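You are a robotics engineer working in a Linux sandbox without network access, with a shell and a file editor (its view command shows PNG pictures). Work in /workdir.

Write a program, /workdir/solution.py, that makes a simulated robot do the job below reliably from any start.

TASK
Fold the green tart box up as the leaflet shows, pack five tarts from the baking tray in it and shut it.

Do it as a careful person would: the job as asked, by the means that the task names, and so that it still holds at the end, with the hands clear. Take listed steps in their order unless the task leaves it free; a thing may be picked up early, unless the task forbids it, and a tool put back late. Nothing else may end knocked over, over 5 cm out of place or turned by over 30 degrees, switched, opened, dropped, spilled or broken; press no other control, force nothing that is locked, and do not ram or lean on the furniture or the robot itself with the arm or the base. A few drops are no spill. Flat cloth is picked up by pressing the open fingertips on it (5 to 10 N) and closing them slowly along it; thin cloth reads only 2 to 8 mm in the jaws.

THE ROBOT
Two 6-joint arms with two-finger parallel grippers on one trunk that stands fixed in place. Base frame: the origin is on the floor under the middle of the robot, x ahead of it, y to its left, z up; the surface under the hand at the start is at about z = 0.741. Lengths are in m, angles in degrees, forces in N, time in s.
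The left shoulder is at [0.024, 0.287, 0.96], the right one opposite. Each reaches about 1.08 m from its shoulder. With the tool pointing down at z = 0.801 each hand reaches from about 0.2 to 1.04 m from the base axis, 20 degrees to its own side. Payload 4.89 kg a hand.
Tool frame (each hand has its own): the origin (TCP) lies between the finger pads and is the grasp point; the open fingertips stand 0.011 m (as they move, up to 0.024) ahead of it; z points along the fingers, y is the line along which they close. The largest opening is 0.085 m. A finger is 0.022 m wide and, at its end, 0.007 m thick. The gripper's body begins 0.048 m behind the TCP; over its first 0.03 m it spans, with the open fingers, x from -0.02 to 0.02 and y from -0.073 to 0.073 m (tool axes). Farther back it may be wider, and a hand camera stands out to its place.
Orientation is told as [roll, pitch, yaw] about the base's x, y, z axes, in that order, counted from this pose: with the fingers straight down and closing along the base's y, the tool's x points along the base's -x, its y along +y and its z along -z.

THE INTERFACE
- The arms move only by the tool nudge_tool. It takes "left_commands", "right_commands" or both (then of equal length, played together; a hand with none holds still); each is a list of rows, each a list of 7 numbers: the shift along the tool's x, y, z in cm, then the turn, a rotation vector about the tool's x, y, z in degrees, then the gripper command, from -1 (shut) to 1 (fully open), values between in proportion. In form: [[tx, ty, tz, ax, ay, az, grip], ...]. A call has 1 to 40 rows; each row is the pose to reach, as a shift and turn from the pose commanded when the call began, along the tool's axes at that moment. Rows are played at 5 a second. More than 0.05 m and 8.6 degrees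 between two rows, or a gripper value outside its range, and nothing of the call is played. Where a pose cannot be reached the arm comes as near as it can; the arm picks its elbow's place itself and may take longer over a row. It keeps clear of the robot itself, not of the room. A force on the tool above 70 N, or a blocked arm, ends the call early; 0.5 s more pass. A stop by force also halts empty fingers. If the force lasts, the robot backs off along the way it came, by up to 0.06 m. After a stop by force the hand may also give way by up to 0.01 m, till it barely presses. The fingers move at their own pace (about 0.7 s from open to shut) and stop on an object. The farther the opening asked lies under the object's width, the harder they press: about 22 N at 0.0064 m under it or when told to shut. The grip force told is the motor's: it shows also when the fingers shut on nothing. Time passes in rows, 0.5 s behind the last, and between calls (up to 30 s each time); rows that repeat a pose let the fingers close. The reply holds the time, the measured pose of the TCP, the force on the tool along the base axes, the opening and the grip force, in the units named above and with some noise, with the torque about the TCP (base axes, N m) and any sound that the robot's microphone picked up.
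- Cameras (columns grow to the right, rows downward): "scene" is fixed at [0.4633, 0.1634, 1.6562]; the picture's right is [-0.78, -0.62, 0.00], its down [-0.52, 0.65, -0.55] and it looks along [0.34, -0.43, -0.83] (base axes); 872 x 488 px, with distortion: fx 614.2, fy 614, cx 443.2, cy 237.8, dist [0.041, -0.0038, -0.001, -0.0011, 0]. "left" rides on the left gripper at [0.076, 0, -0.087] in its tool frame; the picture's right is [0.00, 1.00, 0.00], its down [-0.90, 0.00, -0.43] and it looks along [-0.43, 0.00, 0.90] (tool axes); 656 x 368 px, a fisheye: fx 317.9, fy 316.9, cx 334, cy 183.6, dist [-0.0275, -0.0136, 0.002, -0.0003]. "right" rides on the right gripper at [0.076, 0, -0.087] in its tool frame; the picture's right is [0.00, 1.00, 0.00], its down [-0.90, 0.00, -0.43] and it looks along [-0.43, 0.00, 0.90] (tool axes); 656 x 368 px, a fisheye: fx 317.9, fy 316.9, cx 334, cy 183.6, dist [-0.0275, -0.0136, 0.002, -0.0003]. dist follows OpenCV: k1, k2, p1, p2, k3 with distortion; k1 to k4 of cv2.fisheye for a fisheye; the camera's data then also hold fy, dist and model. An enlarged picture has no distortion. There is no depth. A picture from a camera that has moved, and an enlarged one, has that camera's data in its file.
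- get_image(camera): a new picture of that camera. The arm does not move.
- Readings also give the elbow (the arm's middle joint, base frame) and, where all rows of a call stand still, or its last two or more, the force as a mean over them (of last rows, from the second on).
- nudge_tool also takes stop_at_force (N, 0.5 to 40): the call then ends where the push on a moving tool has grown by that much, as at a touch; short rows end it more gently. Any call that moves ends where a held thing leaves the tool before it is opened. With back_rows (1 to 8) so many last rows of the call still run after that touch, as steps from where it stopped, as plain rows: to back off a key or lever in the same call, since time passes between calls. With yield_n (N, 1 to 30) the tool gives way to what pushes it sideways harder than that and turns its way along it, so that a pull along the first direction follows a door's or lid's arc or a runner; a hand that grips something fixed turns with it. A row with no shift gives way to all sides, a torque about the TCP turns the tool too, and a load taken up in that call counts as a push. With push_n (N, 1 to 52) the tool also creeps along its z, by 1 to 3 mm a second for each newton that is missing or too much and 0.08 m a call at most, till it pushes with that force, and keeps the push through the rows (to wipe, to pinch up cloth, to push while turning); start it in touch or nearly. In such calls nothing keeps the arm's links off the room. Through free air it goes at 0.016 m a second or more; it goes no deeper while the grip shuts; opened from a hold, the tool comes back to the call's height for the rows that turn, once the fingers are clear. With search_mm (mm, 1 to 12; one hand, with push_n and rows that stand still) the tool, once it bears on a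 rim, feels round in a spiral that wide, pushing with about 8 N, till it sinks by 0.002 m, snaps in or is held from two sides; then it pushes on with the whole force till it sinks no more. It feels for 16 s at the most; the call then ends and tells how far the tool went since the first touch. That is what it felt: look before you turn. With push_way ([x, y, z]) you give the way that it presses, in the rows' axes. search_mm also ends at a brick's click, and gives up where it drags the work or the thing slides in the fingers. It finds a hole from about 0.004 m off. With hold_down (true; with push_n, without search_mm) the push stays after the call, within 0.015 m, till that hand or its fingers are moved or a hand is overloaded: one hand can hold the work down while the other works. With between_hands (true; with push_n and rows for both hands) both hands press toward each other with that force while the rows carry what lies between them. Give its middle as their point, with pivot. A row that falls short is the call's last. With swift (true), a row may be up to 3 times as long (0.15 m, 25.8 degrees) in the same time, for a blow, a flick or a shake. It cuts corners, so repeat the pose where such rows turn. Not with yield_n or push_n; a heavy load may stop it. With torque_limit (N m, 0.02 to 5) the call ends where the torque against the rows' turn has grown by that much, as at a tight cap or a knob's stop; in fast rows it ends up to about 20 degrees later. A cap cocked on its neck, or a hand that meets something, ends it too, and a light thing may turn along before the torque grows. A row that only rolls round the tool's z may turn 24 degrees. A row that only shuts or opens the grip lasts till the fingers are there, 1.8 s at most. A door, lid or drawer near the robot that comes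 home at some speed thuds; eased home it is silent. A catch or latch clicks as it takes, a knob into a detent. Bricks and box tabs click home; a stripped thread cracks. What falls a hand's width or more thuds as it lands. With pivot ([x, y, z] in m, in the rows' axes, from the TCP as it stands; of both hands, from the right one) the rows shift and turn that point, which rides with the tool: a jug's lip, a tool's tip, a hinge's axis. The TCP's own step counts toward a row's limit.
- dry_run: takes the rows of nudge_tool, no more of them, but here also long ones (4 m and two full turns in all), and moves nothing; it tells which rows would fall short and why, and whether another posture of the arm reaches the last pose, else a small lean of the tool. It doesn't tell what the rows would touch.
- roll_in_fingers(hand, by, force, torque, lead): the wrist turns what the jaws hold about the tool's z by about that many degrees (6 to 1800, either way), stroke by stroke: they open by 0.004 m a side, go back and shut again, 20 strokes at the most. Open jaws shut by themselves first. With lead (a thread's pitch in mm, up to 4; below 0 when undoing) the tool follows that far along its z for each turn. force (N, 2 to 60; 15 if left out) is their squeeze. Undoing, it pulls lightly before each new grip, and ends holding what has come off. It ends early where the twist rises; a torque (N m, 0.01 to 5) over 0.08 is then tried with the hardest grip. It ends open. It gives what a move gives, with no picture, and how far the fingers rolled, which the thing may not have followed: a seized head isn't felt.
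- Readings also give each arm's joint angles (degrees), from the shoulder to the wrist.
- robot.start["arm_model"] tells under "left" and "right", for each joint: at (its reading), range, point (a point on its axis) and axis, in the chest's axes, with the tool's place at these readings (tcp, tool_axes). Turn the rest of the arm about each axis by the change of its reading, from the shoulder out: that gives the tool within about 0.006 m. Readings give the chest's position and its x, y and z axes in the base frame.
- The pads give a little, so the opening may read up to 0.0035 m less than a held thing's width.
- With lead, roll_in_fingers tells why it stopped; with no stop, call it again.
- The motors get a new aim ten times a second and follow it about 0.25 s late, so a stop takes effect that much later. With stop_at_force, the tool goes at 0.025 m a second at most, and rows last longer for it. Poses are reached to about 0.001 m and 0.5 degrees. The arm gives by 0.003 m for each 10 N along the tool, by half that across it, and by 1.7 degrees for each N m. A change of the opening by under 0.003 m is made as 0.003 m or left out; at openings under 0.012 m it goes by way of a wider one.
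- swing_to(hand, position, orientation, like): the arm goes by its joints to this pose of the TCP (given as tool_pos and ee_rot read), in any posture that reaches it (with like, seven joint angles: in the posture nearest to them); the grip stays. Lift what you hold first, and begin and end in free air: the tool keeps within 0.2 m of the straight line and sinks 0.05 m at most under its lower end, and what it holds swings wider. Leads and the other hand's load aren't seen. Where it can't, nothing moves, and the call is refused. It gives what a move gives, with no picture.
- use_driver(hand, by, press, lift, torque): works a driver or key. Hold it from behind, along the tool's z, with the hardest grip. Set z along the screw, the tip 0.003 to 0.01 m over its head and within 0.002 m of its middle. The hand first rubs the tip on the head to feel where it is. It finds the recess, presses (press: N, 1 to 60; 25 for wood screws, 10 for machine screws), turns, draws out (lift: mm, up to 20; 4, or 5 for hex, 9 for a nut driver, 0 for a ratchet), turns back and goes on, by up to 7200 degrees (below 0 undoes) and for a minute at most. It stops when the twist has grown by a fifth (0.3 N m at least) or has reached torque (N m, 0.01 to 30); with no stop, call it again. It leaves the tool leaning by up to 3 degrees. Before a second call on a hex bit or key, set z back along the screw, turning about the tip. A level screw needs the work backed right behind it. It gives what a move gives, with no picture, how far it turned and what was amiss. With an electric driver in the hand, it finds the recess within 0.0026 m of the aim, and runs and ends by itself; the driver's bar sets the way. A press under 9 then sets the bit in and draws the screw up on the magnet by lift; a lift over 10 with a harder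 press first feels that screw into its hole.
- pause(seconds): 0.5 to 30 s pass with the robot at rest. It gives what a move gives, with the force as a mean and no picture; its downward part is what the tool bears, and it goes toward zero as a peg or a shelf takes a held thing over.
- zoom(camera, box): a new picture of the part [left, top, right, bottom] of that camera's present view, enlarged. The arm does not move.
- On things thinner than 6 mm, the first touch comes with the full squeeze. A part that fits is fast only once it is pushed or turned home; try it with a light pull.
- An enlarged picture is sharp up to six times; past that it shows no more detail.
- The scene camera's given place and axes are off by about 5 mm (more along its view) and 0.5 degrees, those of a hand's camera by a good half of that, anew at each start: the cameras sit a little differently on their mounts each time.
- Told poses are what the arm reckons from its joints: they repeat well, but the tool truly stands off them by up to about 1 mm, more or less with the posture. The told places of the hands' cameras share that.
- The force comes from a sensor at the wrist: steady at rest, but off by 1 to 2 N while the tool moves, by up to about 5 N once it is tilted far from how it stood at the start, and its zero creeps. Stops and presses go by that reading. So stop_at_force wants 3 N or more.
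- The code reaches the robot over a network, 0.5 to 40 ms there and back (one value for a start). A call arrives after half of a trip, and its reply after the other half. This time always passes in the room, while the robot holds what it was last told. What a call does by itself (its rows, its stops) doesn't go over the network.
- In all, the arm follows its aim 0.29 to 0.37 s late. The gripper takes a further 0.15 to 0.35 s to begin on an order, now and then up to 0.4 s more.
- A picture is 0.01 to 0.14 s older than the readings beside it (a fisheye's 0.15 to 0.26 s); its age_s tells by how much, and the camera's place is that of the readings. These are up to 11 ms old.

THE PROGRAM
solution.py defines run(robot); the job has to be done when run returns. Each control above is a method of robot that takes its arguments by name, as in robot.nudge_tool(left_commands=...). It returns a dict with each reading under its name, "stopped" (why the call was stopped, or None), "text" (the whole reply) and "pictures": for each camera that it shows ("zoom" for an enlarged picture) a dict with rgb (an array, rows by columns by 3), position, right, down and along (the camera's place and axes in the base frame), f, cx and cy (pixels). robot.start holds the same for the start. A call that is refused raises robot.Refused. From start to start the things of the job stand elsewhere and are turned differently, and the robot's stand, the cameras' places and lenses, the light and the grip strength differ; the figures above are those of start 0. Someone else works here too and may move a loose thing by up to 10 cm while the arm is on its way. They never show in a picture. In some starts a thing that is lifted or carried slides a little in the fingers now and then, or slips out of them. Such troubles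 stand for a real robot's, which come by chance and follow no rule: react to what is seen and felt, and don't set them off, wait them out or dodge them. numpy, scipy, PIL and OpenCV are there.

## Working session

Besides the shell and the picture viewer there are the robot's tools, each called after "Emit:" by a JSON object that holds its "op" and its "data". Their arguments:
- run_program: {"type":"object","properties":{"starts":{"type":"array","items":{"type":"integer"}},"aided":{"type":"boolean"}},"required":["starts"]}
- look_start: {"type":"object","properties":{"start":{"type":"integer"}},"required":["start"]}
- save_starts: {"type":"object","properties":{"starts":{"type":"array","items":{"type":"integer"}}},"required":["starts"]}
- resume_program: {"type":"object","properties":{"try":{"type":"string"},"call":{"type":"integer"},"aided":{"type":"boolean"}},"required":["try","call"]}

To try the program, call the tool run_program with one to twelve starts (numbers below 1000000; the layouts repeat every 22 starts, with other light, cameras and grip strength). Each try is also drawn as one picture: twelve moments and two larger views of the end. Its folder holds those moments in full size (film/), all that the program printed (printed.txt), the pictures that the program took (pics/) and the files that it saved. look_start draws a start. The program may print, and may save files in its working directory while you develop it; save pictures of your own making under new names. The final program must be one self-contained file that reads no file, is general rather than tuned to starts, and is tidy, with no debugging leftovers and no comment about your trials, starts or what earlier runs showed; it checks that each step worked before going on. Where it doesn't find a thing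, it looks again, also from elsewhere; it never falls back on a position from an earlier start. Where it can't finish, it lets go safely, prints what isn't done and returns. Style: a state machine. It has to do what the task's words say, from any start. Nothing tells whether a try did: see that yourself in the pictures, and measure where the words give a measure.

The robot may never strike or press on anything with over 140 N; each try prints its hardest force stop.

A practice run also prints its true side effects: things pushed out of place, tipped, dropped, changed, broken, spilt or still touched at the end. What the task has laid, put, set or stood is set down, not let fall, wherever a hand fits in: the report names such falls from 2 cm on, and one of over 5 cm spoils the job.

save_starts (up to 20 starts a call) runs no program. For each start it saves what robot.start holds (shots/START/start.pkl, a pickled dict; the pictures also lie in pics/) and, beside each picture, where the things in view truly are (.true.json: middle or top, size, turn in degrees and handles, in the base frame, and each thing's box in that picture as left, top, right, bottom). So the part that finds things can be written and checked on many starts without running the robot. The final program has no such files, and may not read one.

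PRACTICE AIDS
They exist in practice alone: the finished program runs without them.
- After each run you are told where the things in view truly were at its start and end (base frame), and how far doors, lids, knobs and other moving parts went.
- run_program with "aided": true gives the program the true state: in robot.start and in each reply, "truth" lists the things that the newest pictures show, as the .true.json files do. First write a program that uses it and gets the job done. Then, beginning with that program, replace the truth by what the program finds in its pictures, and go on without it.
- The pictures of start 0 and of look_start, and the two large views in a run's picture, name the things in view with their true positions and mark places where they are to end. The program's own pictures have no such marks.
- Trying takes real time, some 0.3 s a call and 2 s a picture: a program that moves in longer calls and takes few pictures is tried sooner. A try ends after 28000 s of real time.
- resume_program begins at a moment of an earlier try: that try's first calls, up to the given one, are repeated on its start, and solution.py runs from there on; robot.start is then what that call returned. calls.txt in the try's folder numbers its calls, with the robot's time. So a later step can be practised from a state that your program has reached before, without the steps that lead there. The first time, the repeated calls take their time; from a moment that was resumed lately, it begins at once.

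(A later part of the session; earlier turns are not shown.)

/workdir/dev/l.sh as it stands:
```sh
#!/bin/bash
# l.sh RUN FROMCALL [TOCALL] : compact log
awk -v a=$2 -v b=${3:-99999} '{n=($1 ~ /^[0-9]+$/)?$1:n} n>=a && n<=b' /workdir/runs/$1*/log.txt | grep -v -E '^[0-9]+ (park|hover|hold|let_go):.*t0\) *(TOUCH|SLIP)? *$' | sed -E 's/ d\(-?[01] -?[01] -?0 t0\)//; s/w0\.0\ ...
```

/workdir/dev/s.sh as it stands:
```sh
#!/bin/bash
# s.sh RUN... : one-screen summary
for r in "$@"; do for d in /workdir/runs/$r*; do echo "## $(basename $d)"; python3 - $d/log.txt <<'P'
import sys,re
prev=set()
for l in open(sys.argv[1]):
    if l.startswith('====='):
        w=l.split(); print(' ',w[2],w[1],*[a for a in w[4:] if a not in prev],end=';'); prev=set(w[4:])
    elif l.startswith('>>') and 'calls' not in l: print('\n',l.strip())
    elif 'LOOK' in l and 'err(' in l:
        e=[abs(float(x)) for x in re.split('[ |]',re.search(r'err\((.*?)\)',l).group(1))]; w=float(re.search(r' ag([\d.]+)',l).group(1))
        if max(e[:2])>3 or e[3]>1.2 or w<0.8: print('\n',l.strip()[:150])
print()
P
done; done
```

Emit:
{"op": "run_program", "data": {"starts": [22,27,29,30,33,36,39,24], "aided": true}}

```text
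start 22: the program ran to its end; ended at 889 s after 396 calls; force stops 0; side effects: none; picture: runs/076_start22/film.png
truly, at the start (base frame, m): green tart box middle [0.733, -0.329, 0.736], turned -160.0 degrees; tart middle [0.866, 0.014, 0.75], turned -3.0 degrees; green tart box inside top [0.733, -0.331, 0.738], turned -160.0 degrees; tart middle [0.939, -0.002, 0.75], turned 97.0 degrees; tart middle [0.85, -0.056, 0.75], turned 47.0 degrees; tart middle [0.793, 0.031, 0.75], turned -103.0 degrees; tart middle [0.777, -0.04, 0.75], turned -53.0 degrees; green tart box right side middle [0.627, -0.368, 0.736], turned to 0.0 degrees (shut 90.0, open 0.0); green tart box right front ear middle [0.587, -0.257, 0.736], turned to -0.0 degrees (shut 90.0, open 0.0); green tart box right back ear middle [0.668, -0.477, 0.736], turned to 0.0 degrees (shut 90.0, open 0.0); green tart box front wall middle [0.692, -0.219, 0.736], turned to -0.0 degrees (shut 90.0, open 0.0); green tart box back wall middle [0.773, -0.439, 0.736], turned to -0.0 degrees (shut 90.0, open 0.0); green tart box wall top middle [0.682, -0.192, 0.736], turned to -0.0 degrees (shut 90.0, open 0.0); green tart box inner wall middle [0.673, -0.165, 0.736], turned to 0.0 degrees (shut 90.0, open 0.0); green tart box left side middle [0.838, -0.291, 0.736], turned to 0.0 degrees (shut 90.0, open 0.0); green tart box left front ear middle [0.798, -0.18, 0.736], turned to -0.0 degrees (shut 90.0, open 0.0)
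truly, at the end (base frame, m): green tart box inside top [0.688, -0.228, 0.738], turned -176.0 degrees; green tart box wall top middle [0.681, -0.138, 0.788], turned to 84.0 degrees (shut 90.0, open 0.0); green tart box back wall middle [0.694, -0.318, 0.762], turned to 89.9 degrees (shut 90.0, open 0.0); green tart box front wall middle [0.681, -0.135, 0.762], turned to 89.5 degrees (shut 90.0, open 0.0); green tart box inner wall middle [0.681, -0.142, 0.763], turned to 95.2 degrees (shut 90.0, open 0.0); green tart box lid middle [0.688, -0.231, 0.785], turned to 91.7 degrees (shut 90.0, open 0.0); green tart box lid flap middle [0.682, -0.145, 0.761], turned to 88.5 degrees (shut 90.0, open 0.0); green tart box left side middle [0.774, -0.22, 0.762], turned to 89.4 degrees (shut 90.0, open 0.0); baking tray middle [0.858, -0.021, 0.74], turned -103.0 degrees; green tart box right lid wing middle [0.608, -0.234, 0.765], turned to 96.0 degrees (shut 90.0, open 0.0); green tart box right side middle [0.601, -0.233, 0.762], turned to 89.4 degrees (shut 90.0, open 0.0); leaflet middle [1.13, -0.363, 0.867], turned -99.0 degrees
truly, parts that move: green tart box right side turns from 90 (shut) to 0 (open) degrees: 0 at the start, 0 to 154 on the way, 89.4 at the end; green tart box right front ear turns from 90 (shut) to 0 (open) degrees: -0 at the start, -55.9 to 150.3 on the way, 89.6 at the end; green tart box right back ear turns from 90 (shut) to 0 (open) degrees: 0 at the start, -55.8 to 150.7 on the way, 89.6 at the end; green tart box front wall turns from 90 (shut) to 0 (open) degrees: -0 at the start, -0 to 90.5 on the way, 89.5 at the end; green tart box back wall turns from 90 (shut) to 0 (open) degrees: -0 at the start, -0.2 to 90.5 on the way, 89.9 at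 the end; green tart box wall top turns from 90 (shut) to 0 (open) degrees: -0 at the start, -0.3 to 97.8 on the way, 84 at the end; green tart box inner wall turns from 90 (shut) to 0 (open) degrees: 0 at the start, 0 to 109.2 on the way, 95.2 at the end; green tart box left side turns from 90 (shut) to 0 (open) degrees: 0 at the start, 0 to 153.9 on the way, 89.4 at the end
raise_front_wall: the card slipped out of the fingers
Done: the box is folded, holds five tarts and is shut.
calls 396 real 996 NS89 NF90 NB90 FW90 BW90 WT84 IW95 FS89 FF90 NW96 LID92 FB90 FWG97 FL88

start 27: the program ran to its end; ended at 846 s after 359 calls; force stops 0; side effects: none; picture: runs/076_start27/film.png
truly, at the start (base frame, m): green tart box middle [0.722, -0.215, 0.737], turned 175.0 degrees; tart middle [0.882, 0.172, 0.75], turned 86.0 degrees; green tart box inside top [0.722, -0.217, 0.738], turned 175.0 degrees; tart middle [0.784, 0.136, 0.75], turned 36.0 degrees; tart middle [0.744, 0.232, 0.75], turned -114.0 degrees; tart middle [0.715, 0.166, 0.75], turned -64.0 degrees; tart middle [0.813, 0.202, 0.75], turned -14.0 degrees; green tart box right front ear middle [0.62, -0.088, 0.737], turned to -0.0 degrees (shut 90.0, open 0.0); green tart box right side middle [0.61, -0.205, 0.737], turned to -0.0 degrees (shut 90.0, open 0.0); baking tray middle [0.798, 0.169, 0.74], turned -114.0 degrees; green tart box front wall middle [0.732, -0.098, 0.737], turned to -0.0 degrees (shut 90.0, open 0.0); green tart box wall top middle [0.734, -0.069, 0.737], turned to -0.0 degrees (shut 90.0, open 0.0); green tart box inner wall middle [0.736, -0.041, 0.737], turned to 0.0 degrees (shut 90.0, open 0.0); green tart box right back ear middle [0.6, -0.322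, 0.737], turned to 0.0 degrees (shut 90.0, open 0.0); green tart box back wall middle [0.712, -0.332, 0.737], turned to -0.0 degrees (shut 90.0, open 0.0); green tart box left front ear middle [0.843, -0.107, 0.737], turned to -0.0 degrees (shut 90.0, open 0.0)
truly, at the end (base frame, m): green tart box middle [0.691, -0.161, 0.737], turned -178.0 degrees; green tart box inside top [0.691, -0.162, 0.738], turned -178.0 degrees; green tart box wall top middle [0.689, -0.072, 0.788], turned to 85.1 degrees (shut 90.0, open 0.0); green tart box back wall middle [0.693, -0.253, 0.762], turned to 87.6 degrees (shut 90.0, open 0.0); green tart box front wall middle [0.689, -0.069, 0.762], turned to 89.5 degrees (shut 90.0, open 0.0); green tart box lid middle [0.691, -0.168, 0.787], turned to 92.5 degrees (shut 90.0, open 0.0); green tart box lid flap middle [0.689, -0.08, 0.766], turned to 87.2 degrees (shut 90.0, open 0.0); green tart box inner wall middle [0.689, -0.076, 0.763], turned to 94.0 degrees (shut 90.0, open 0.0); green tart box left side middle [0.778, -0.158, 0.762], turned to 89.3 degrees (shut 90.0, open 0.0); baking tray middle [0.799, 0.169, 0.74], turned -114.0 degrees; green tart box right lid wing middle [0.612, -0.167, 0.768], turned to 97.3 degrees (shut 90.0, open 0.0); green tart box right side middle [0.604, -0.163, 0.762], turned to 89.3 degrees (shut 90.0, open 0.0); leaflet middle [1.08, -0.132, 0.868], turned -81.0 degrees
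truly, parts that move: green tart box right front ear turns from 90 (shut) to 0 (open) degrees: -0 at the start, -55.6 to 149.5 on the way, 89.6 at the end; green tart box right side turns from 90 (shut) to 0 (open) degrees: -0 at the start, -0 to 153.9 on the way, 89.3 at the end; green tart box front wall turns from 90 (shut) to 0 (open) degrees: -0 at the start, -0 to 90.5 on the way, 89.5 at the end; green tart box wall top turns from 90 (shut) to 0 (open) degrees: -0 at the start, -0.3 to 98 on the way, 85.1 at the end; green tart box inner wall turns from 90 (shut) to 0 (open) degrees: 0 at the start, 0 to 109.2 on the way, 94 at the end; green tart box right back ear turns from 90 (shut) to 0 (open) degrees: 0 at the start, -55.5 to 150.4 on the way, 89.5 at the end; green tart box back wall turns from 90 (shut) to 0 (open) degrees: -0 at the start, -0.1 to 90.5 on the way, 87.6 at the end; green tart box left front ear turns from 90 (shut) to 0 (open) degrees: -0 at the start, -32.7 to 155.5 on the way, 89.6 at the end
Done: the box is folded, holds five tarts and is shut.
calls 359 real 973 NF90 NS89 FW90 WT85 IW94 NB90 BW88 FF90 LID92 FB90 NW97 FS89 FWG96 FL87

start 29: the program ran to its end; ended at 846 s after 381 calls; force stops 0; side effects: none; picture: runs/076_start29/film.png
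truly, at the start (base frame, m): green tart box middle [0.816, -0.181, 0.734], turned -167.0 degrees; tart middle [0.804, 0.097, 0.747], turned 108.0 degrees; green tart box inside top [0.817, -0.183, 0.735], turned -167.0 degrees; tart middle [0.71, 0.143, 0.747], turned -102.0 degrees; tart middle [0.782, 0.166, 0.747], turned 158.0 degrees; tart middle [0.732, 0.074, 0.747], turned -152.0 degrees; tart middle [0.661, 0.051, 0.747], turned -52.0 degrees; green tart box right side middle [0.707, -0.206, 0.734], turned to 0.0 degrees (shut 90.0, open 0.0); green tart box right back ear middle [0.733, -0.32, 0.734], turned to 0.0 degrees (shut 90.0, open 0.0); green tart box right front ear middle [0.681, -0.091, 0.734], turned to -0.0 degrees (shut 90.0, open 0.0); green tart box back wall middle [0.842, -0.296, 0.734], turned to -0.0 degrees (shut 90.0, open 0.0); green tart box front wall middle [0.791, -0.067, 0.734], turned to -0.0 degrees (shut 90.0, open 0.0); green tart box right lid wing middle [0.768, -0.431, 0.734], turned to 0.0 degrees (shut 90.0, open 0.0); green tart box wall top middle [0.784, -0.039, 0.734], turned to -0.0 degrees (shut 90.0, open 0.0); baking tray middle [0.721, 0.109, 0.737], turned 108.0 degrees; green tart box inner wall middle [0.778, -0.011, 0.734], turned to 0.0 degrees (shut 90.0, open 0.0)
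truly, at the end (base frame, m): green tart box inside top [0.67, -0.16, 0.735], turned -175.0 degrees; green tart box wall top middle [0.662, -0.07, 0.785], turned to 84.2 degrees (shut 90.0, open 0.0); green tart box back wall middle [0.678, -0.25, 0.759], turned to 88.9 degrees (shut 90.0, open 0.0); green tart box front wall middle [0.662, -0.067, 0.759], turned to 89.5 degrees (shut 90.0, open 0.0); green tart box inner wall middle [0.663, -0.074, 0.76], turned to 94.9 degrees (shut 90.0, open 0.0); green tart box lid middle [0.67, -0.164, 0.783], turned to 92.5 degrees (shut 90.0, open 0.0); baking tray middle [0.721, 0.108, 0.737], turned 108.0 degrees; green tart box right back ear middle [0.619, -0.252, 0.76], turned to 89.5 degrees (shut 90.0, open 0.0); green tart box lid flap middle [0.663, -0.078, 0.759], turned to 87.5 degrees (shut 90.0, open 0.0); green tart box left side middle [0.756, -0.151, 0.759], turned to 89.4 degrees (shut 90.0, open 0.0); green tart box right lid wing middle [0.59, -0.168, 0.763], turned to 95.2 degrees (shut 90.0, open 0.0); green tart box right side middle [0.583, -0.166, 0.759], turned to 89.4 degrees (shut 90.0, open 0.0); leaflet middle [1.121, -0.245, 0.865], turned -95.0 degrees
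truly, parts that move: green tart box right side turns from 90 (shut) to 0 (open) degrees: 0 at the start, 0 to 154.6 on the way, 89.4 at the end; green tart box right back ear turns from 90 (shut) to 0 (open) degrees: 0 at the start, -58.1 to 152.3 on the way, 89.5 at the end; green tart box right front ear turns from 90 (shut) to 0 (open) degrees: -0 at the start, -58.2 to 151.5 on the way, 89.7 at the end; green tart box back wall turns from 90 (shut) to 0 (open) degrees: -0 at the start, -0.1 to 90.5 on the way, 88.9 at the end; green tart box front wall turns from 90 (shut) to 0 (open) degrees: -0 at the start, -0 to 90.5 on the way, 89.5 at the end; green tart box right lid wing turns from 90 (shut) to 0 (open) degrees: 0 at the start, 0 to 163 on the way, 95.2 at the end; green tart box wall top turns from 90 (shut) to 0 (open) degrees: -0 at the start, -0.4 to 97.9 on the way, 84.2 at the end; green tart box inner wall turns from 90 (shut) to 0 (open) degrees: 0 at the start, 0 to 108.7 on the way, 94.9 at the end
Done: the box is folded, holds five tarts and is shut.
calls 381 real 958 NS89 NB90 NF90 BW89 FW90 NW95 WT84 IW95 LID92 FS89 FB90 FF90 FWG97 FL88

start 30: the program ran to its end; ended at 882 s after 385 calls; force stops 0; side effects: none; picture: runs/076_start30/film.png
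truly, at the start (base frame, m): green tart box middle [0.799, -0.149, 0.733], turned 170.0 degrees; tart middle [0.803, 0.127, 0.746], turned 40.0 degrees; green tart box inside top [0.799, -0.151, 0.734], turned 170.0 degrees; tart middle [0.811, 0.23, 0.746], turned -170.0 degrees; tart middle [0.755, 0.184, 0.746], turned 140.0 degrees; tart middle [0.859, 0.173, 0.746], turned 90.0 degrees; tart middle [0.707, 0.242, 0.746], turned -120.0 degrees; green tart box right back ear middle [0.669, -0.246, 0.733], turned to 0.0 degrees (shut 90.0, open 0.0); green tart box back wall middle [0.78, -0.265, 0.733], turned to -0.0 degrees (shut 90.0, open 0.0); green tart box right lid wing middle [0.66, -0.362, 0.733], turned to 0.0 degrees (shut 90.0, open 0.0); green tart box right side middle [0.688, -0.131, 0.733], turned to 0.0 degrees (shut 90.0, open 0.0); green tart box lid middle [0.761, -0.375, 0.733], turned to 0.0 degrees (shut 90.0, open 0.0); green tart box left back ear middle [0.89, -0.283, 0.733], turned to 0.0 degrees (shut 90.0, open 0.0); green tart box left lid wing middle [0.861, -0.396, 0.733], turned to 0.0 degrees (shut 90.0, open 0.0); green tart box lid flap middle [0.743, -0.481, 0.733], turned to 0.0 degrees (shut 90.0, open 0.0); green tart box right front ear middle [0.708, -0.015, 0.733], turned to -0.0 degrees (shut 90.0, open 0.0)
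truly, at the end (base frame, m): green tart box inside top [0.696, -0.164, 0.734], turned -175.0 degrees; green tart box wall top middle [0.687, -0.074, 0.784], turned to 85.5 degrees (shut 90.0, open 0.0); green tart box back wall middle [0.704, -0.254, 0.759], turned to 90.0 degrees (shut 90.0, open 0.0); green tart box front wall middle [0.687, -0.071, 0.759], turned to 89.5 degrees (shut 90.0, open 0.0); green tart box inner wall middle [0.687, -0.078, 0.759], turned to 93.7 degrees (shut 90.0, open 0.0); green tart box lid middle [0.696, -0.168, 0.781], turned to 91.7 degrees (shut 90.0, open 0.0); green tart box lid flap middle [0.688, -0.082, 0.758], turned to 88.5 degrees (shut 90.0, open 0.0); green tart box left side middle [0.782, -0.154, 0.759], turned to 89.4 degrees (shut 90.0, open 0.0); green tart box right lid wing middle [0.616, -0.172, 0.761], turned to 95.3 degrees (shut 90.0, open 0.0); baking tray middle [0.784, 0.207, 0.736], turned 39.0 degrees; green tart box right side middle [0.609, -0.171, 0.759], turned to 89.4 degrees (shut 90.0, open 0.0); leaflet middle [1.126, -0.297, 0.864], turned -77.0 degrees
truly, parts that move: green tart box right back ear turns from 90 (shut) to 0 (open) degrees: 0 at the start, -55.4 to 151.1 on the way, 89.6 at the end; green tart box back wall turns from 90 (shut) to 0 (open) degrees: -0 at the start, -0.1 to 90.5 on the way, 90 at the end; green tart box right lid wing turns from 90 (shut) to 0 (open) degrees: 0 at the start, 0 to 163.1 on the way, 95.3 at the end; green tart box right side turns from 90 (shut) to 0 (open) degrees: 0 at the start, 0 to 153.8 on the way, 89.4 at the end; green tart box lid turns from 90 (shut) to 0 (open) degrees: 0 at the start, -1.5 to 91.7 on the way, 91.7 at the end; green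 tart box left back ear turns from 90 (shut) to 0 (open) degrees: 0 at the start, -52 to 150 on the way, 89.6 at the end; green tart box left lid wing turns from 90 (shut) to 0 (open) degrees: 0 at the start, 0 to 162.5 on the way, 95 at the end; green tart box lid flap turns from 90 (shut) to 0 (open) degrees: 0 at the start, -0.6 to 118.5 on the way, 88.5 at the end
Done: the box is folded, holds five tarts and is shut.
calls 385 real 1009 NB90 BW90 NW95 NS89 LID92 FB90 FWG95 FL88 NF90 IW94 FS89 FW90 WT86 FF90

start 33: the program ran to its end; ended at 849 s after 369 calls; force stops 0; side effects: none; picture: runs/076_start33/film.png
truly, at the start (base frame, m): green tart box middle [0.826, -0.027, 0.748], turned 175.0 degrees; tart middle [0.843, 0.318, 0.761], turned 122.0 degrees; green tart box inside top [0.826, -0.028, 0.749], turned 175.0 degrees; tart middle [0.78, 0.277, 0.761], turned -138.0 degrees; tart middle [0.741, 0.338, 0.761], turned -88.0 degrees; tart middle [0.717, 0.237, 0.761], turned -38.0 degrees; tart middle [0.805, 0.378, 0.761], turned 172.0 degrees; green tart box right back ear middle [0.704, -0.133, 0.748], turned to 0.0 degrees (shut 90.0, open 0.0); green tart box right side middle [0.714, -0.017, 0.748], turned to 0.0 degrees (shut 90.0, open 0.0); green tart box right lid wing middle [0.704, -0.249, 0.748], turned to 0.0 degrees (shut 90.0, open 0.0); green tart box right front ear middle [0.725, 0.1, 0.748], turned to -0.0 degrees (shut 90.0, open 0.0); baking tray middle [0.761, 0.308, 0.751], turned 122.0 degrees; green tart box back wall middle [0.815, -0.144, 0.748], turned to -0.0 degrees (shut 90.0, open 0.0); green tart box lid middle [0.806, -0.255, 0.748], turned to 0.0 degrees (shut 90.0, open 0.0)
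truly, at the end (base frame, m): green tart box inside top [0.702, -0.162, 0.749], turned -174.0 degrees; green tart box wall top middle [0.693, -0.072, 0.799], turned to 85.8 degrees (shut 90.0, open 0.0); green tart box back wall middle [0.711, -0.251, 0.774], turned to 89.6 degrees (shut 90.0, open 0.0); green tart box front wall middle [0.692, -0.069, 0.774], turned to 89.5 degrees (shut 90.0, open 0.0); green tart box inner wall middle [0.693, -0.076, 0.774], turned to 93.4 degrees (shut 90.0, open 0.0); green tart box lid middle [0.702, -0.165, 0.796], turned to 92.1 degrees (shut 90.0, open 0.0); green tart box right back ear middle [0.653, -0.254, 0.774], turned to 89.6 degrees (shut 90.0, open 0.0); green tart box lid flap middle [0.693, -0.079, 0.773], turned to 88.1 degrees (shut 90.0, open 0.0); green tart box left side middle [0.788, -0.151, 0.774], turned to 89.4 degrees (shut 90.0, open 0.0); green tart box right lid wing middle [0.622, -0.171, 0.777], turned to 94.7 degrees (shut 90.0, open 0.0); green tart box right side middle [0.615, -0.169, 0.774], turned to 89.4 degrees (shut 90.0, open 0.0); baking tray middle [0.761, 0.308, 0.751], turned 122.0 degrees
truly, parts that move: green tart box right back ear turns from 90 (shut) to 0 (open) degrees: 0 at the start, -51.4 to 151.8 on the way, 89.6 at the end; green tart box right side turns from 90 (shut) to 0 (open) degrees: 0 at the start, 0 to 152.7 on the way, 89.4 at the end; green tart box right lid wing turns from 90 (shut) to 0 (open) degrees: 0 at the start, 0 to 162.3 on the way, 94.7 at the end; green tart box right front ear turns from 90 (shut) to 0 (open) degrees: -0 at the start, -51.4 to 151.8 on the way, 89.6 at the end; green tart box back wall turns from 90 (shut) to 0 (open) degrees: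 -0 at the start, -0.1 to 90.5 on the way, 89.6 at the end; green tart box lid turns from 90 (shut) to 0 (open) degrees: 0 at the start, -1.5 to 92.1 on the way, 92.1 at the end; green tart box inner wall turns from 90 (shut) to 0 (open) degrees: 0 at the start, 0 to 109.2 on the way, 93.4 at the end; green tart box wall top turns from 90 (shut) to 0 (open) degrees: -0 at the start, -0.6 to 97.7 on the way, 85.8 at the end
Done: the box is folded, holds five tarts and is shut.
calls 369 real 966 NB90 NS89 NW95 NF90 BW90 LID92 IW93 WT86 FS89 FB90 FW90 FF90 FWG94 FL88

start 36: the program ran to its end; ended at 839 s after 371 calls; force stops 0; side effects: none; picture: runs/076_start36/film.png
truly, at the start (base frame, m): green tart box middle [0.829, -0.179, 0.746], turned 137.0 degrees; tart middle [0.873, 0.108, 0.76], turned 90.0 degrees; green tart box inside top [0.828, -0.18, 0.748], turned 137.0 degrees; tart middle [0.798, 0.108, 0.76], turned -170.0 degrees; tart middle [0.797, 0.18, 0.76], turned -120.0 degrees; tart middle [0.723, 0.107, 0.76], turned -70.0 degrees; tart middle [0.872, 0.18, 0.76], turned 140.0 degrees; green tart box right lid wing middle [0.596, -0.279, 0.746], turned to 0.0 degrees (shut 90.0, open 0.0); green tart box right back ear middle [0.668, -0.187, 0.746], turned to 0.0 degrees (shut 90.0, open 0.0); green tart box right side middle [0.747, -0.102, 0.746], turned to 0.0 degrees (shut 90.0, open 0.0); green tart box lid middle [0.672, -0.346, 0.746], turned to 0.0 degrees (shut 90.0, open 0.0); green tart box back wall middle [0.749, -0.264, 0.746], turned to -0.0 degrees (shut 90.0, open 0.0); baking tray middle [0.797, 0.144, 0.75], turned 90.0 degrees; green tart box lid flap middle [0.599, -0.424, 0.746], turned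 to 0.0 degrees (shut 90.0, open 0.0)
truly, at the end (base frame, m): green tart box middle [0.678, -0.154, 0.746], turned 176.0 degrees; green tart box inside top [0.678, -0.156, 0.748], turned 176.0 degrees; green tart box wall top middle [0.685, -0.066, 0.798], turned to 85.3 degrees (shut 90.0, open 0.0); green tart box back wall middle [0.671, -0.246, 0.772], turned to 89.3 degrees (shut 90.0, open 0.0); green tart box front wall middle [0.685, -0.062, 0.772], turned to 89.5 degrees (shut 90.0, open 0.0); green tart box inner wall middle [0.685, -0.07, 0.773], turned to 93.9 degrees (shut 90.0, open 0.0); green tart box lid flap middle [0.684, -0.073, 0.773], turned to 88.4 degrees (shut 90.0, open 0.0); green tart box lid middle [0.678, -0.159, 0.796], turned to 91.7 degrees (shut 90.0, open 0.0); baking tray middle [0.797, 0.144, 0.75], turned 90.0 degrees; green tart box left side middle [0.765, -0.161, 0.772], turned to 89.3 degrees (shut 90.0, open 0.0); green tart box right lid wing middle [0.598, -0.15, 0.776], turned to 95.9 degrees (shut 90.0, open 0.0); green tart box right side middle [0.592, -0.147, 0.772], turned to 89.3 degrees (shut 90.0, open 0.0); leaflet middle [1.071, -0.427, 0.877], turned -97.0 degrees
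truly, parts that move: green tart box right lid wing turns from 90 (shut) to 0 (open) degrees: 0 at the start, 0 to 164.3 on the way, 95.9 at the end; green tart box right back ear turns from 90 (shut) to 0 (open) degrees: 0 at the start, -57.2 to 149.3 on the way, 89.6 at the end; green tart box right side turns from 90 (shut) to 0 (open) degrees: 0 at the start, 0 to 154.4 on the way, 89.3 at the end; green tart box lid turns from 90 (shut) to 0 (open) degrees: 0 at the start, -1.4 to 91.7 on the way, 91.7 at the end; green tart box back wall turns from 90 (shut) to 0 (open) degrees: -0 at the start, -0.1 to 90.5 on the way, 89.3 at the end; green tart box lid flap turns from 90 (shut) to 0 (open) degrees: 0 at the start, -0.7 to 118.9 on the way, 88.4 at the end; green tart box left back ear turns from 90 (shut) to 0 (open) degrees: 0 at the start, -49.2 to 149.5 on the way, 89.6 at the end; green tart box left lid wing turns from 90 (shut) to 0 (open) degrees: 0 at the start, 0 to 164.8 on the way, 96.3 at the end
Done: the box is folded, holds five tarts and is shut.
calls 371 real 962 NW96 NB90 NS89 LID92 BW89 FL88 FB90 FWG96 FS89 FW90 WT85 FF90 NF90 IW94

start 39: the program ran to its end; ended at 844 s after 369 calls; force stops 0; side effects: none; picture: runs/076_start39/film.png
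truly, at the start (base frame, m): green tart box middle [0.712, -0.378, 0.735], turned -155.0 degrees; tart middle [0.764, -0.002, 0.749], turned -50.0 degrees; green tart box inside top [0.713, -0.379, 0.737], turned -155.0 degrees; tart middle [0.806, -0.097, 0.749], turned 0.0 degrees; tart middle [0.857, 0.044, 0.749], turned 160.0 degrees; tart middle [0.832, -0.026, 0.749], turned -100.0 degrees; tart middle [0.79, 0.069, 0.749], turned -150.0 degrees; baking tray middle [0.798, -0.014, 0.739], turned 160.0 degrees; green tart box right back ear middle [0.659, -0.531, 0.735], turned to 0.0 degrees (shut 90.0, open 0.0); green tart box right side middle [0.61, -0.424, 0.735], turned to 0.0 degrees (shut 90.0, open 0.0); green tart box back wall middle [0.761, -0.484, 0.735], turned to -0.0 degrees (shut 90.0, open 0.0); green tart box right lid wing middle [0.716, -0.632, 0.735], turned to 0.0 degrees (shut 90.0, open 0.0); green tart box right front ear middle [0.562, -0.317, 0.735], turned to -0.0 degrees (shut 90.0, open 0.0); green tart box lid middle [0.808, -0.586, 0.735], turned to 0.0 degrees (shut 90.0, open 0.0); green tart box front wall middle [0.664, -0.271, 0.735], turned to -0.0 degrees (shut 90.0, open 0.0); green tart box left back ear middle [0.863, -0.437, 0.735], turned to 0.0 degrees (shut 90.0, open 0.0)
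truly, at the end (base frame, m): green tart box middle [0.673, -0.255, 0.735], turned -179.0 degrees; green tart box inside top [0.673, -0.256, 0.737], turned -179.0 degrees; green tart box wall top middle [0.673, -0.166, 0.786], turned to 85.9 degrees (shut 90.0, open 0.0); green tart box back wall middle [0.674, -0.347, 0.761], turned to 88.7 degrees (shut 90.0, open 0.0); green tart box front wall middle [0.673, -0.163, 0.761], turned to 89.4 degrees (shut 90.0, open 0.0); green tart box inner wall middle [0.673, -0.17, 0.761], turned to 93.3 degrees (shut 90.0, open 0.0); green tart box lid middle [0.673, -0.261, 0.784], turned to 92.7 degrees (shut 90.0, open 0.0); green tart box lid flap middle [0.673, -0.174, 0.761], turned to 87.3 degrees (shut 90.0, open 0.0); baking tray middle [0.798, -0.014, 0.739], turned 160.0 degrees; green tart box left side middle [0.76, -0.254, 0.761], turned to 89.4 degrees (shut 90.0, open 0.0); green tart box right lid wing middle [0.594, -0.259, 0.764], turned to 96.1 degrees (shut 90.0, open 0.0); green tart box right side middle [0.587, -0.256, 0.761], turned to 89.4 degrees (shut 90.0, open 0.0)
truly, parts that move: green tart box right back ear turns from 90 (shut) to 0 (open) degrees: 0 at the start, -59.2 to 150.8 on the way, 89.5 at the end; green tart box right side turns from 90 (shut) to 0 (open) degrees: 0 at the start, 0 to 155 on the way, 89.4 at the end; green tart box back wall turns from 90 (shut) to 0 (open) degrees: -0 at the start, -0.2 to 90.5 on the way, 88.7 at the end; green tart box right lid wing turns from 90 (shut) to 0 (open) degrees: 0 at the start, 0 to 164.5 on the way, 96.1 at the end; green tart box right front ear turns from 90 (shut) to 0 (open) degrees: -0 at the start, -59.2 to 149.6 on the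 way, 89.6 at the end; green tart box lid turns from 90 (shut) to 0 (open) degrees: 0 at the start, -1.5 to 92.8 on the way, 92.7 at the end; green tart box front wall turns from 90 (shut) to 0 (open) degrees: -0 at the start, -0 to 90.5 on the way, 89.4 at the end; green tart box left back ear turns from 90 (shut) to 0 (open) degrees: 0 at the start, -44.6 to 150 on the way, 89.5 at the end
Done: the box is folded, holds five tarts and is shut.
calls 369 real 986 NB90 NS89 BW89 NW96 NF90 LID93 FW89 FB90 IW93 WT86 FF90 FS89 FWG95 FL87

start 24: the program ran to its end; ended at 844 s after 368 calls; force stops 0; side effects: none; picture: runs/076_start24/film.png
truly, at the start (base frame, m): green tart box middle [0.695, -0.361, 0.75], turned 176.0 degrees; tart middle [0.752, 0.046, 0.764], turned -95.0 degrees; green tart box inside top [0.694, -0.363, 0.752], turned 176.0 degrees; tart middle [0.715, -0.051, 0.764], turned -45.0 degrees; tart middle [0.82, 0.078, 0.764], turned 165.0 degrees; tart middle [0.85, 0.013, 0.764], turned 115.0 degrees; tart middle [0.782, -0.019, 0.764], turned -145.0 degrees; green tart box right front ear middle [0.591, -0.236, 0.75], turned to -0.0 degrees (shut 90.0, open 0.0); green tart box right side middle [0.583, -0.353, 0.75], turned to 0.0 degrees (shut 90.0, open 0.0); baking tray middle [0.767, 0.013, 0.754], turned 115.0 degrees; green tart box front wall middle [0.703, -0.244, 0.75], turned to -0.0 degrees (shut 90.0, open 0.0); green tart box wall top middle [0.705, -0.216, 0.75], turned to -0.0 degrees (shut 90.0, open 0.0); green tart box inner wall middle [0.707, -0.187, 0.75], turned to 0.0 degrees (shut 90.0, open 0.0); green tart box right back ear middle [0.574, -0.47, 0.75], turned to 0.0 degrees (shut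 90.0, open 0.0); green tart box back wall middle [0.686, -0.478, 0.75], turned to -0.0 degrees (shut 90.0, open 0.0); green tart box left front ear middle [0.815, -0.252, 0.75], turned to -0.0 degrees (shut 90.0, open 0.0)
truly, at the end (base frame, m): green tart box inside top [0.65, -0.231, 0.752], turned 176.0 degrees; green tart box wall top middle [0.657, -0.141, 0.801], turned to 86.7 degrees (shut 90.0, open 0.0); green tart box back wall middle [0.643, -0.32, 0.776], turned to 89.9 degrees (shut 90.0, open 0.0); green tart box front wall middle [0.657, -0.137, 0.776], turned to 89.4 degrees (shut 90.0, open 0.0); green tart box inner wall middle [0.657, -0.144, 0.776], turned to 92.5 degrees (shut 90.0, open 0.0); green tart box lid flap middle [0.657, -0.148, 0.775], turned to 88.4 degrees (shut 90.0, open 0.0); green tart box lid middle [0.65, -0.234, 0.798], turned to 91.8 degrees (shut 90.0, open 0.0); baking tray middle [0.767, 0.013, 0.754], turned 115.0 degrees; green tart box left side middle [0.737, -0.236, 0.776], turned to 89.4 degrees (shut 90.0, open 0.0); green tart box right lid wing middle [0.57, -0.225, 0.779], turned to 95.7 degrees (shut 90.0, open 0.0); green tart box right side middle [0.564, -0.222, 0.776], turned to 89.4 degrees (shut 90.0, open 0.0); leaflet middle [0.991, -0.325, 0.881], turned -97.0 degrees
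truly, parts that move: green tart box right front ear turns from 90 (shut) to 0 (open) degrees: -0 at the start, -56.3 to 150.2 on the way, 89.6 at the end; green tart box right side turns from 90 (shut) to 0 (open) degrees: 0 at the start, 0 to 154.1 on the way, 89.4 at the end; green tart box front wall turns from 90 (shut) to 0 (open) degrees: -0 at the start, -0 to 90.5 on the way, 89.4 at the end; green tart box wall top turns from 90 (shut) to 0 (open) degrees: -0 at the start, -0.3 to 97.9 on the way, 86.7 at the end; green tart box inner wall turns from 90 (shut) to 0 (open) degrees: 0 at the start, 0 to 108.9 on the way, 92.5 at the end; green tart box right back ear turns from 90 (shut) to 0 (open) degrees: 0 at the start, -56.3 to 151.2 on the way, 89.6 at the end; green tart box back wall turns from 90 (shut) to 0 (open) degrees: -0 at the start, -0.2 to 90.5 on the way, 89.9 at the end; green tart box left front ear turns from 90 (shut) to 0 (open) degrees: -0 at the start, -48.3 to 154.5 on the way, 89.6 at the end
Done: the box is folded, holds five tarts and is shut.
calls 368 real 960 NF90 NS89 FW89 WT87 IW92 NB90 BW90 FF90 FB90 LID92 FWG94 FS89 NW96 FL88
```

```bash
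cd /workdir; dev/s.sh 076 | grep -E '^##|>>|LOOK' | cut -c1-160
```

```text
## 076_start22
 >> raise_front_wall: the card slipped out of the fingers
 LOOK 278 (694 -228 184.5) err(-0.4 -0.2 0.1|1.5) ag0.91
 >> Done: the box is folded, holds five tarts and is shut.
## 076_start24
 LOOK 250 (659 -230 175.4) err(-2.3 -1.5 -0.5|1.4) ag0.88
 >> Done: the box is folded, holds five tarts and is shut.
## 076_start27
 >> Done: the box is folded, holds five tarts and is shut.
## 076_start29
 >> Done: the box is folded, holds five tarts and is shut.
## 076_start30
 LOOK 145 (699 -165 183.8) err(0.3 0.7 -0.3|0.4) ag0.79
 >> Done: the box is folded, holds five tarts and is shut.
## 076_start33
 >> Done: the box is folded, holds five tarts and is shut.
## 076_start36
 LOOK 86 (691 -169 172.5) err(-0.3 0.7 -0.3|0.3) ag0.78
 LOOK 356 (677 -156 176.5) err(0.6 0.6 -0.3|0.8) ag0.71
 >> Done: the box is folded, holds five tarts and is shut.
## 076_start39
 LOOK 133 (678 -372 180.8) err(1.1 -0.4 0.1|-0.2) ag0.79
 >> Done: the box is folded, holds five tarts and is shut.
```

```bash
cd /workdir && cat src/[1-9]_*.py > backup/v3.py; grep '===== shut' runs/076_start27/log.txt; dev/l.sh 076_start27 340 | cut -c1-170; for s in 22 24 27 29 30 33 36 39; do grep '===== shut' runs/076_start$s/log.txt | grep -o -E '(FL|NW|FWG|BW|LID)[0-9]+' | tr '\n' ' '; echo; done;  dev/l.sh 076_start22 116 140 | cut -c1-150
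```

```text
===== shut_lid 340 t=790 NF90 NS89 FW89 WT85 IW94 NB84 BW33 FF90 LID8 FB84 NW98 FS89 FWG96 FL56
341 shut_lid:1391 R(-0.1 340.8 200.2) F(3 1 -1)
  LOOK 344 (690 -163 181.9) err(1.2 1.7 0.2|0.3) ag0.93
345 shut_lid:1393 L(2.0 -101.4 31.1) F(0 -1 -0) R(0.5 320.6 39.6)w0.0/28.6 F(0 1 -1)
346 shut_lid:1397 R(1.3 134.4 13.4) F(0 1 0) BW56 NB87 FB87 LID9
347 shut_lid:1398 R(-0.7 100.5 40.5) F(-2 3 1) d(-1 -2 -1 t0) BW90 FB90 NB90
348 shut_lid:1399 R(0.9 111.8 49.9) F(-4 -1 4) d(-1 -2 0 t0) LID66
349 shut_lid:1400 L(1.0 -124.4 102.5) F(0 1 -1) r[-4 -2 4] d(-1 -2 0 t0)
350 shut_lid:1401 L(1.1 -81.1 84.8) F(0 -3 1) r[-4 0 4] d(-1 -2 0 t0) FL101 BW88 LID70
351 shut_lid:1404 L(0.5 -88.0 55.9) F(0 -2 2) R(0.6 113.1 54.5)w0.0/28.6 F(-4 -1 6) d(-1 -2 0 t0) FL92 LID85
352 shut_lid:1406 L(2.3 -206.5 112.5) F(0 1 -0) r[-4 -1 5] d(-1 -2 0 t0)
353 shut_lid:1407 R(-0.1 112.1 57.6) F(-3 -2 5) d(-1 -2 0 t0) LID92
354 shut_lid:1408
355 shut_lid:1409 R(-0.6 125.0 42.8) F(-3 -2 3) d(-1 -3 0 t0)
356 shut_lid:1410 R(0.5 125.9 143.0) F(-3 -2 3) d(-1 -2 0 t0) FL87
  LOOK 359 (692 -161 181.8) err(-1.0 0.5 0.2|0.3) ag0.98 LID85/92
>> Done: the box is folded, holds five tarts and is shut.
===== end 359 t=846 NF90 NS89 FW90 WT85 IW94 NB90 BW88 FF90 LID92 FB90 NW97 FS89 FWG96 FL87
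>> calls 359 real 973 NF90 NS89 FW90 WT85 IW94 NB90 BW88 FF90 LID92 FB90 NW97 FS89 FWG96 FL87
BW32 NW96 LID8 FWG97 FL57 
BW32 LID8 FWG94 NW96 FL57 
BW33 LID8 NW98 FWG96 FL56 
BW33 NW95 LID8 FWG97 FL56 
BW32 NW95 LID8 FWG95 FL57 
NW95 BW32 LID8 FWG94 FL56 
NW96 LID7 BW30 FL58 FWG96 
BW30 NW96 LID8 FWG95 FL58 
  LOOK 120 (700 -320 182.7) err(0.2 0.3 0.1|0.1) ag0.95
121 take_side:770 R(88.1 36.0 61.8)w50.0/0.1 F(1 0 1)
122 take_side:771 R(86.8 20.6 19.7)w50.0/0.1 F(0 -1 1)
123 take_side:773 R(87.0 19.8 16.5)w2.7/22.1 F(0 0 1) NS88
124 raise_front_wall:999 L(46.4 -239.8 56.9) F(0 -1 1)
125 raise_front_wall:1000 R(95.4 20.8 60.4) F(1 0 1) d(-13 0 -1 t0) NS80 SLIP
>> raise_front_wall: the card slipped out of the fingers
  LOOK 130 (713 -321 181.9) err(0.1 0.8 0.1|-0.1) ag0.98
===== raise_front_wall 130 t=272 NS80 NF80 NB80 FS80 FF84 FB79
  LOOK 133 (713 -320 181.9) err(0.1 0.1 0.1|0.0) ag0.95
134 take_side:770 R(92.2 35.0 62.1)w50.0/0.1 F(0 -1 -0)
135 take_side:771 R(88.1 20.0 19.9)w50.0/0.1 F(0 -1 0)
136 take_side:773 R(87.7 19.0 16.7)w2.7/21.2 F(0 0 0) NS85
137 carry:778 R(87.8 19.3 19.5)w2.7/21.8 F(0 0 -1) d(13 0 0 t1)
138 carry:780 R(88.2 19.6 20.8)w36.0/0.0 F(0 0 -1)
139 carry:781 R(88.2 19.8 81.5)w36.0/0.0 F(0 0 -1)
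  LOOK 142 (699 -322 182.6) err(1.0 1.2 0.1|0.6) ag0.98
```

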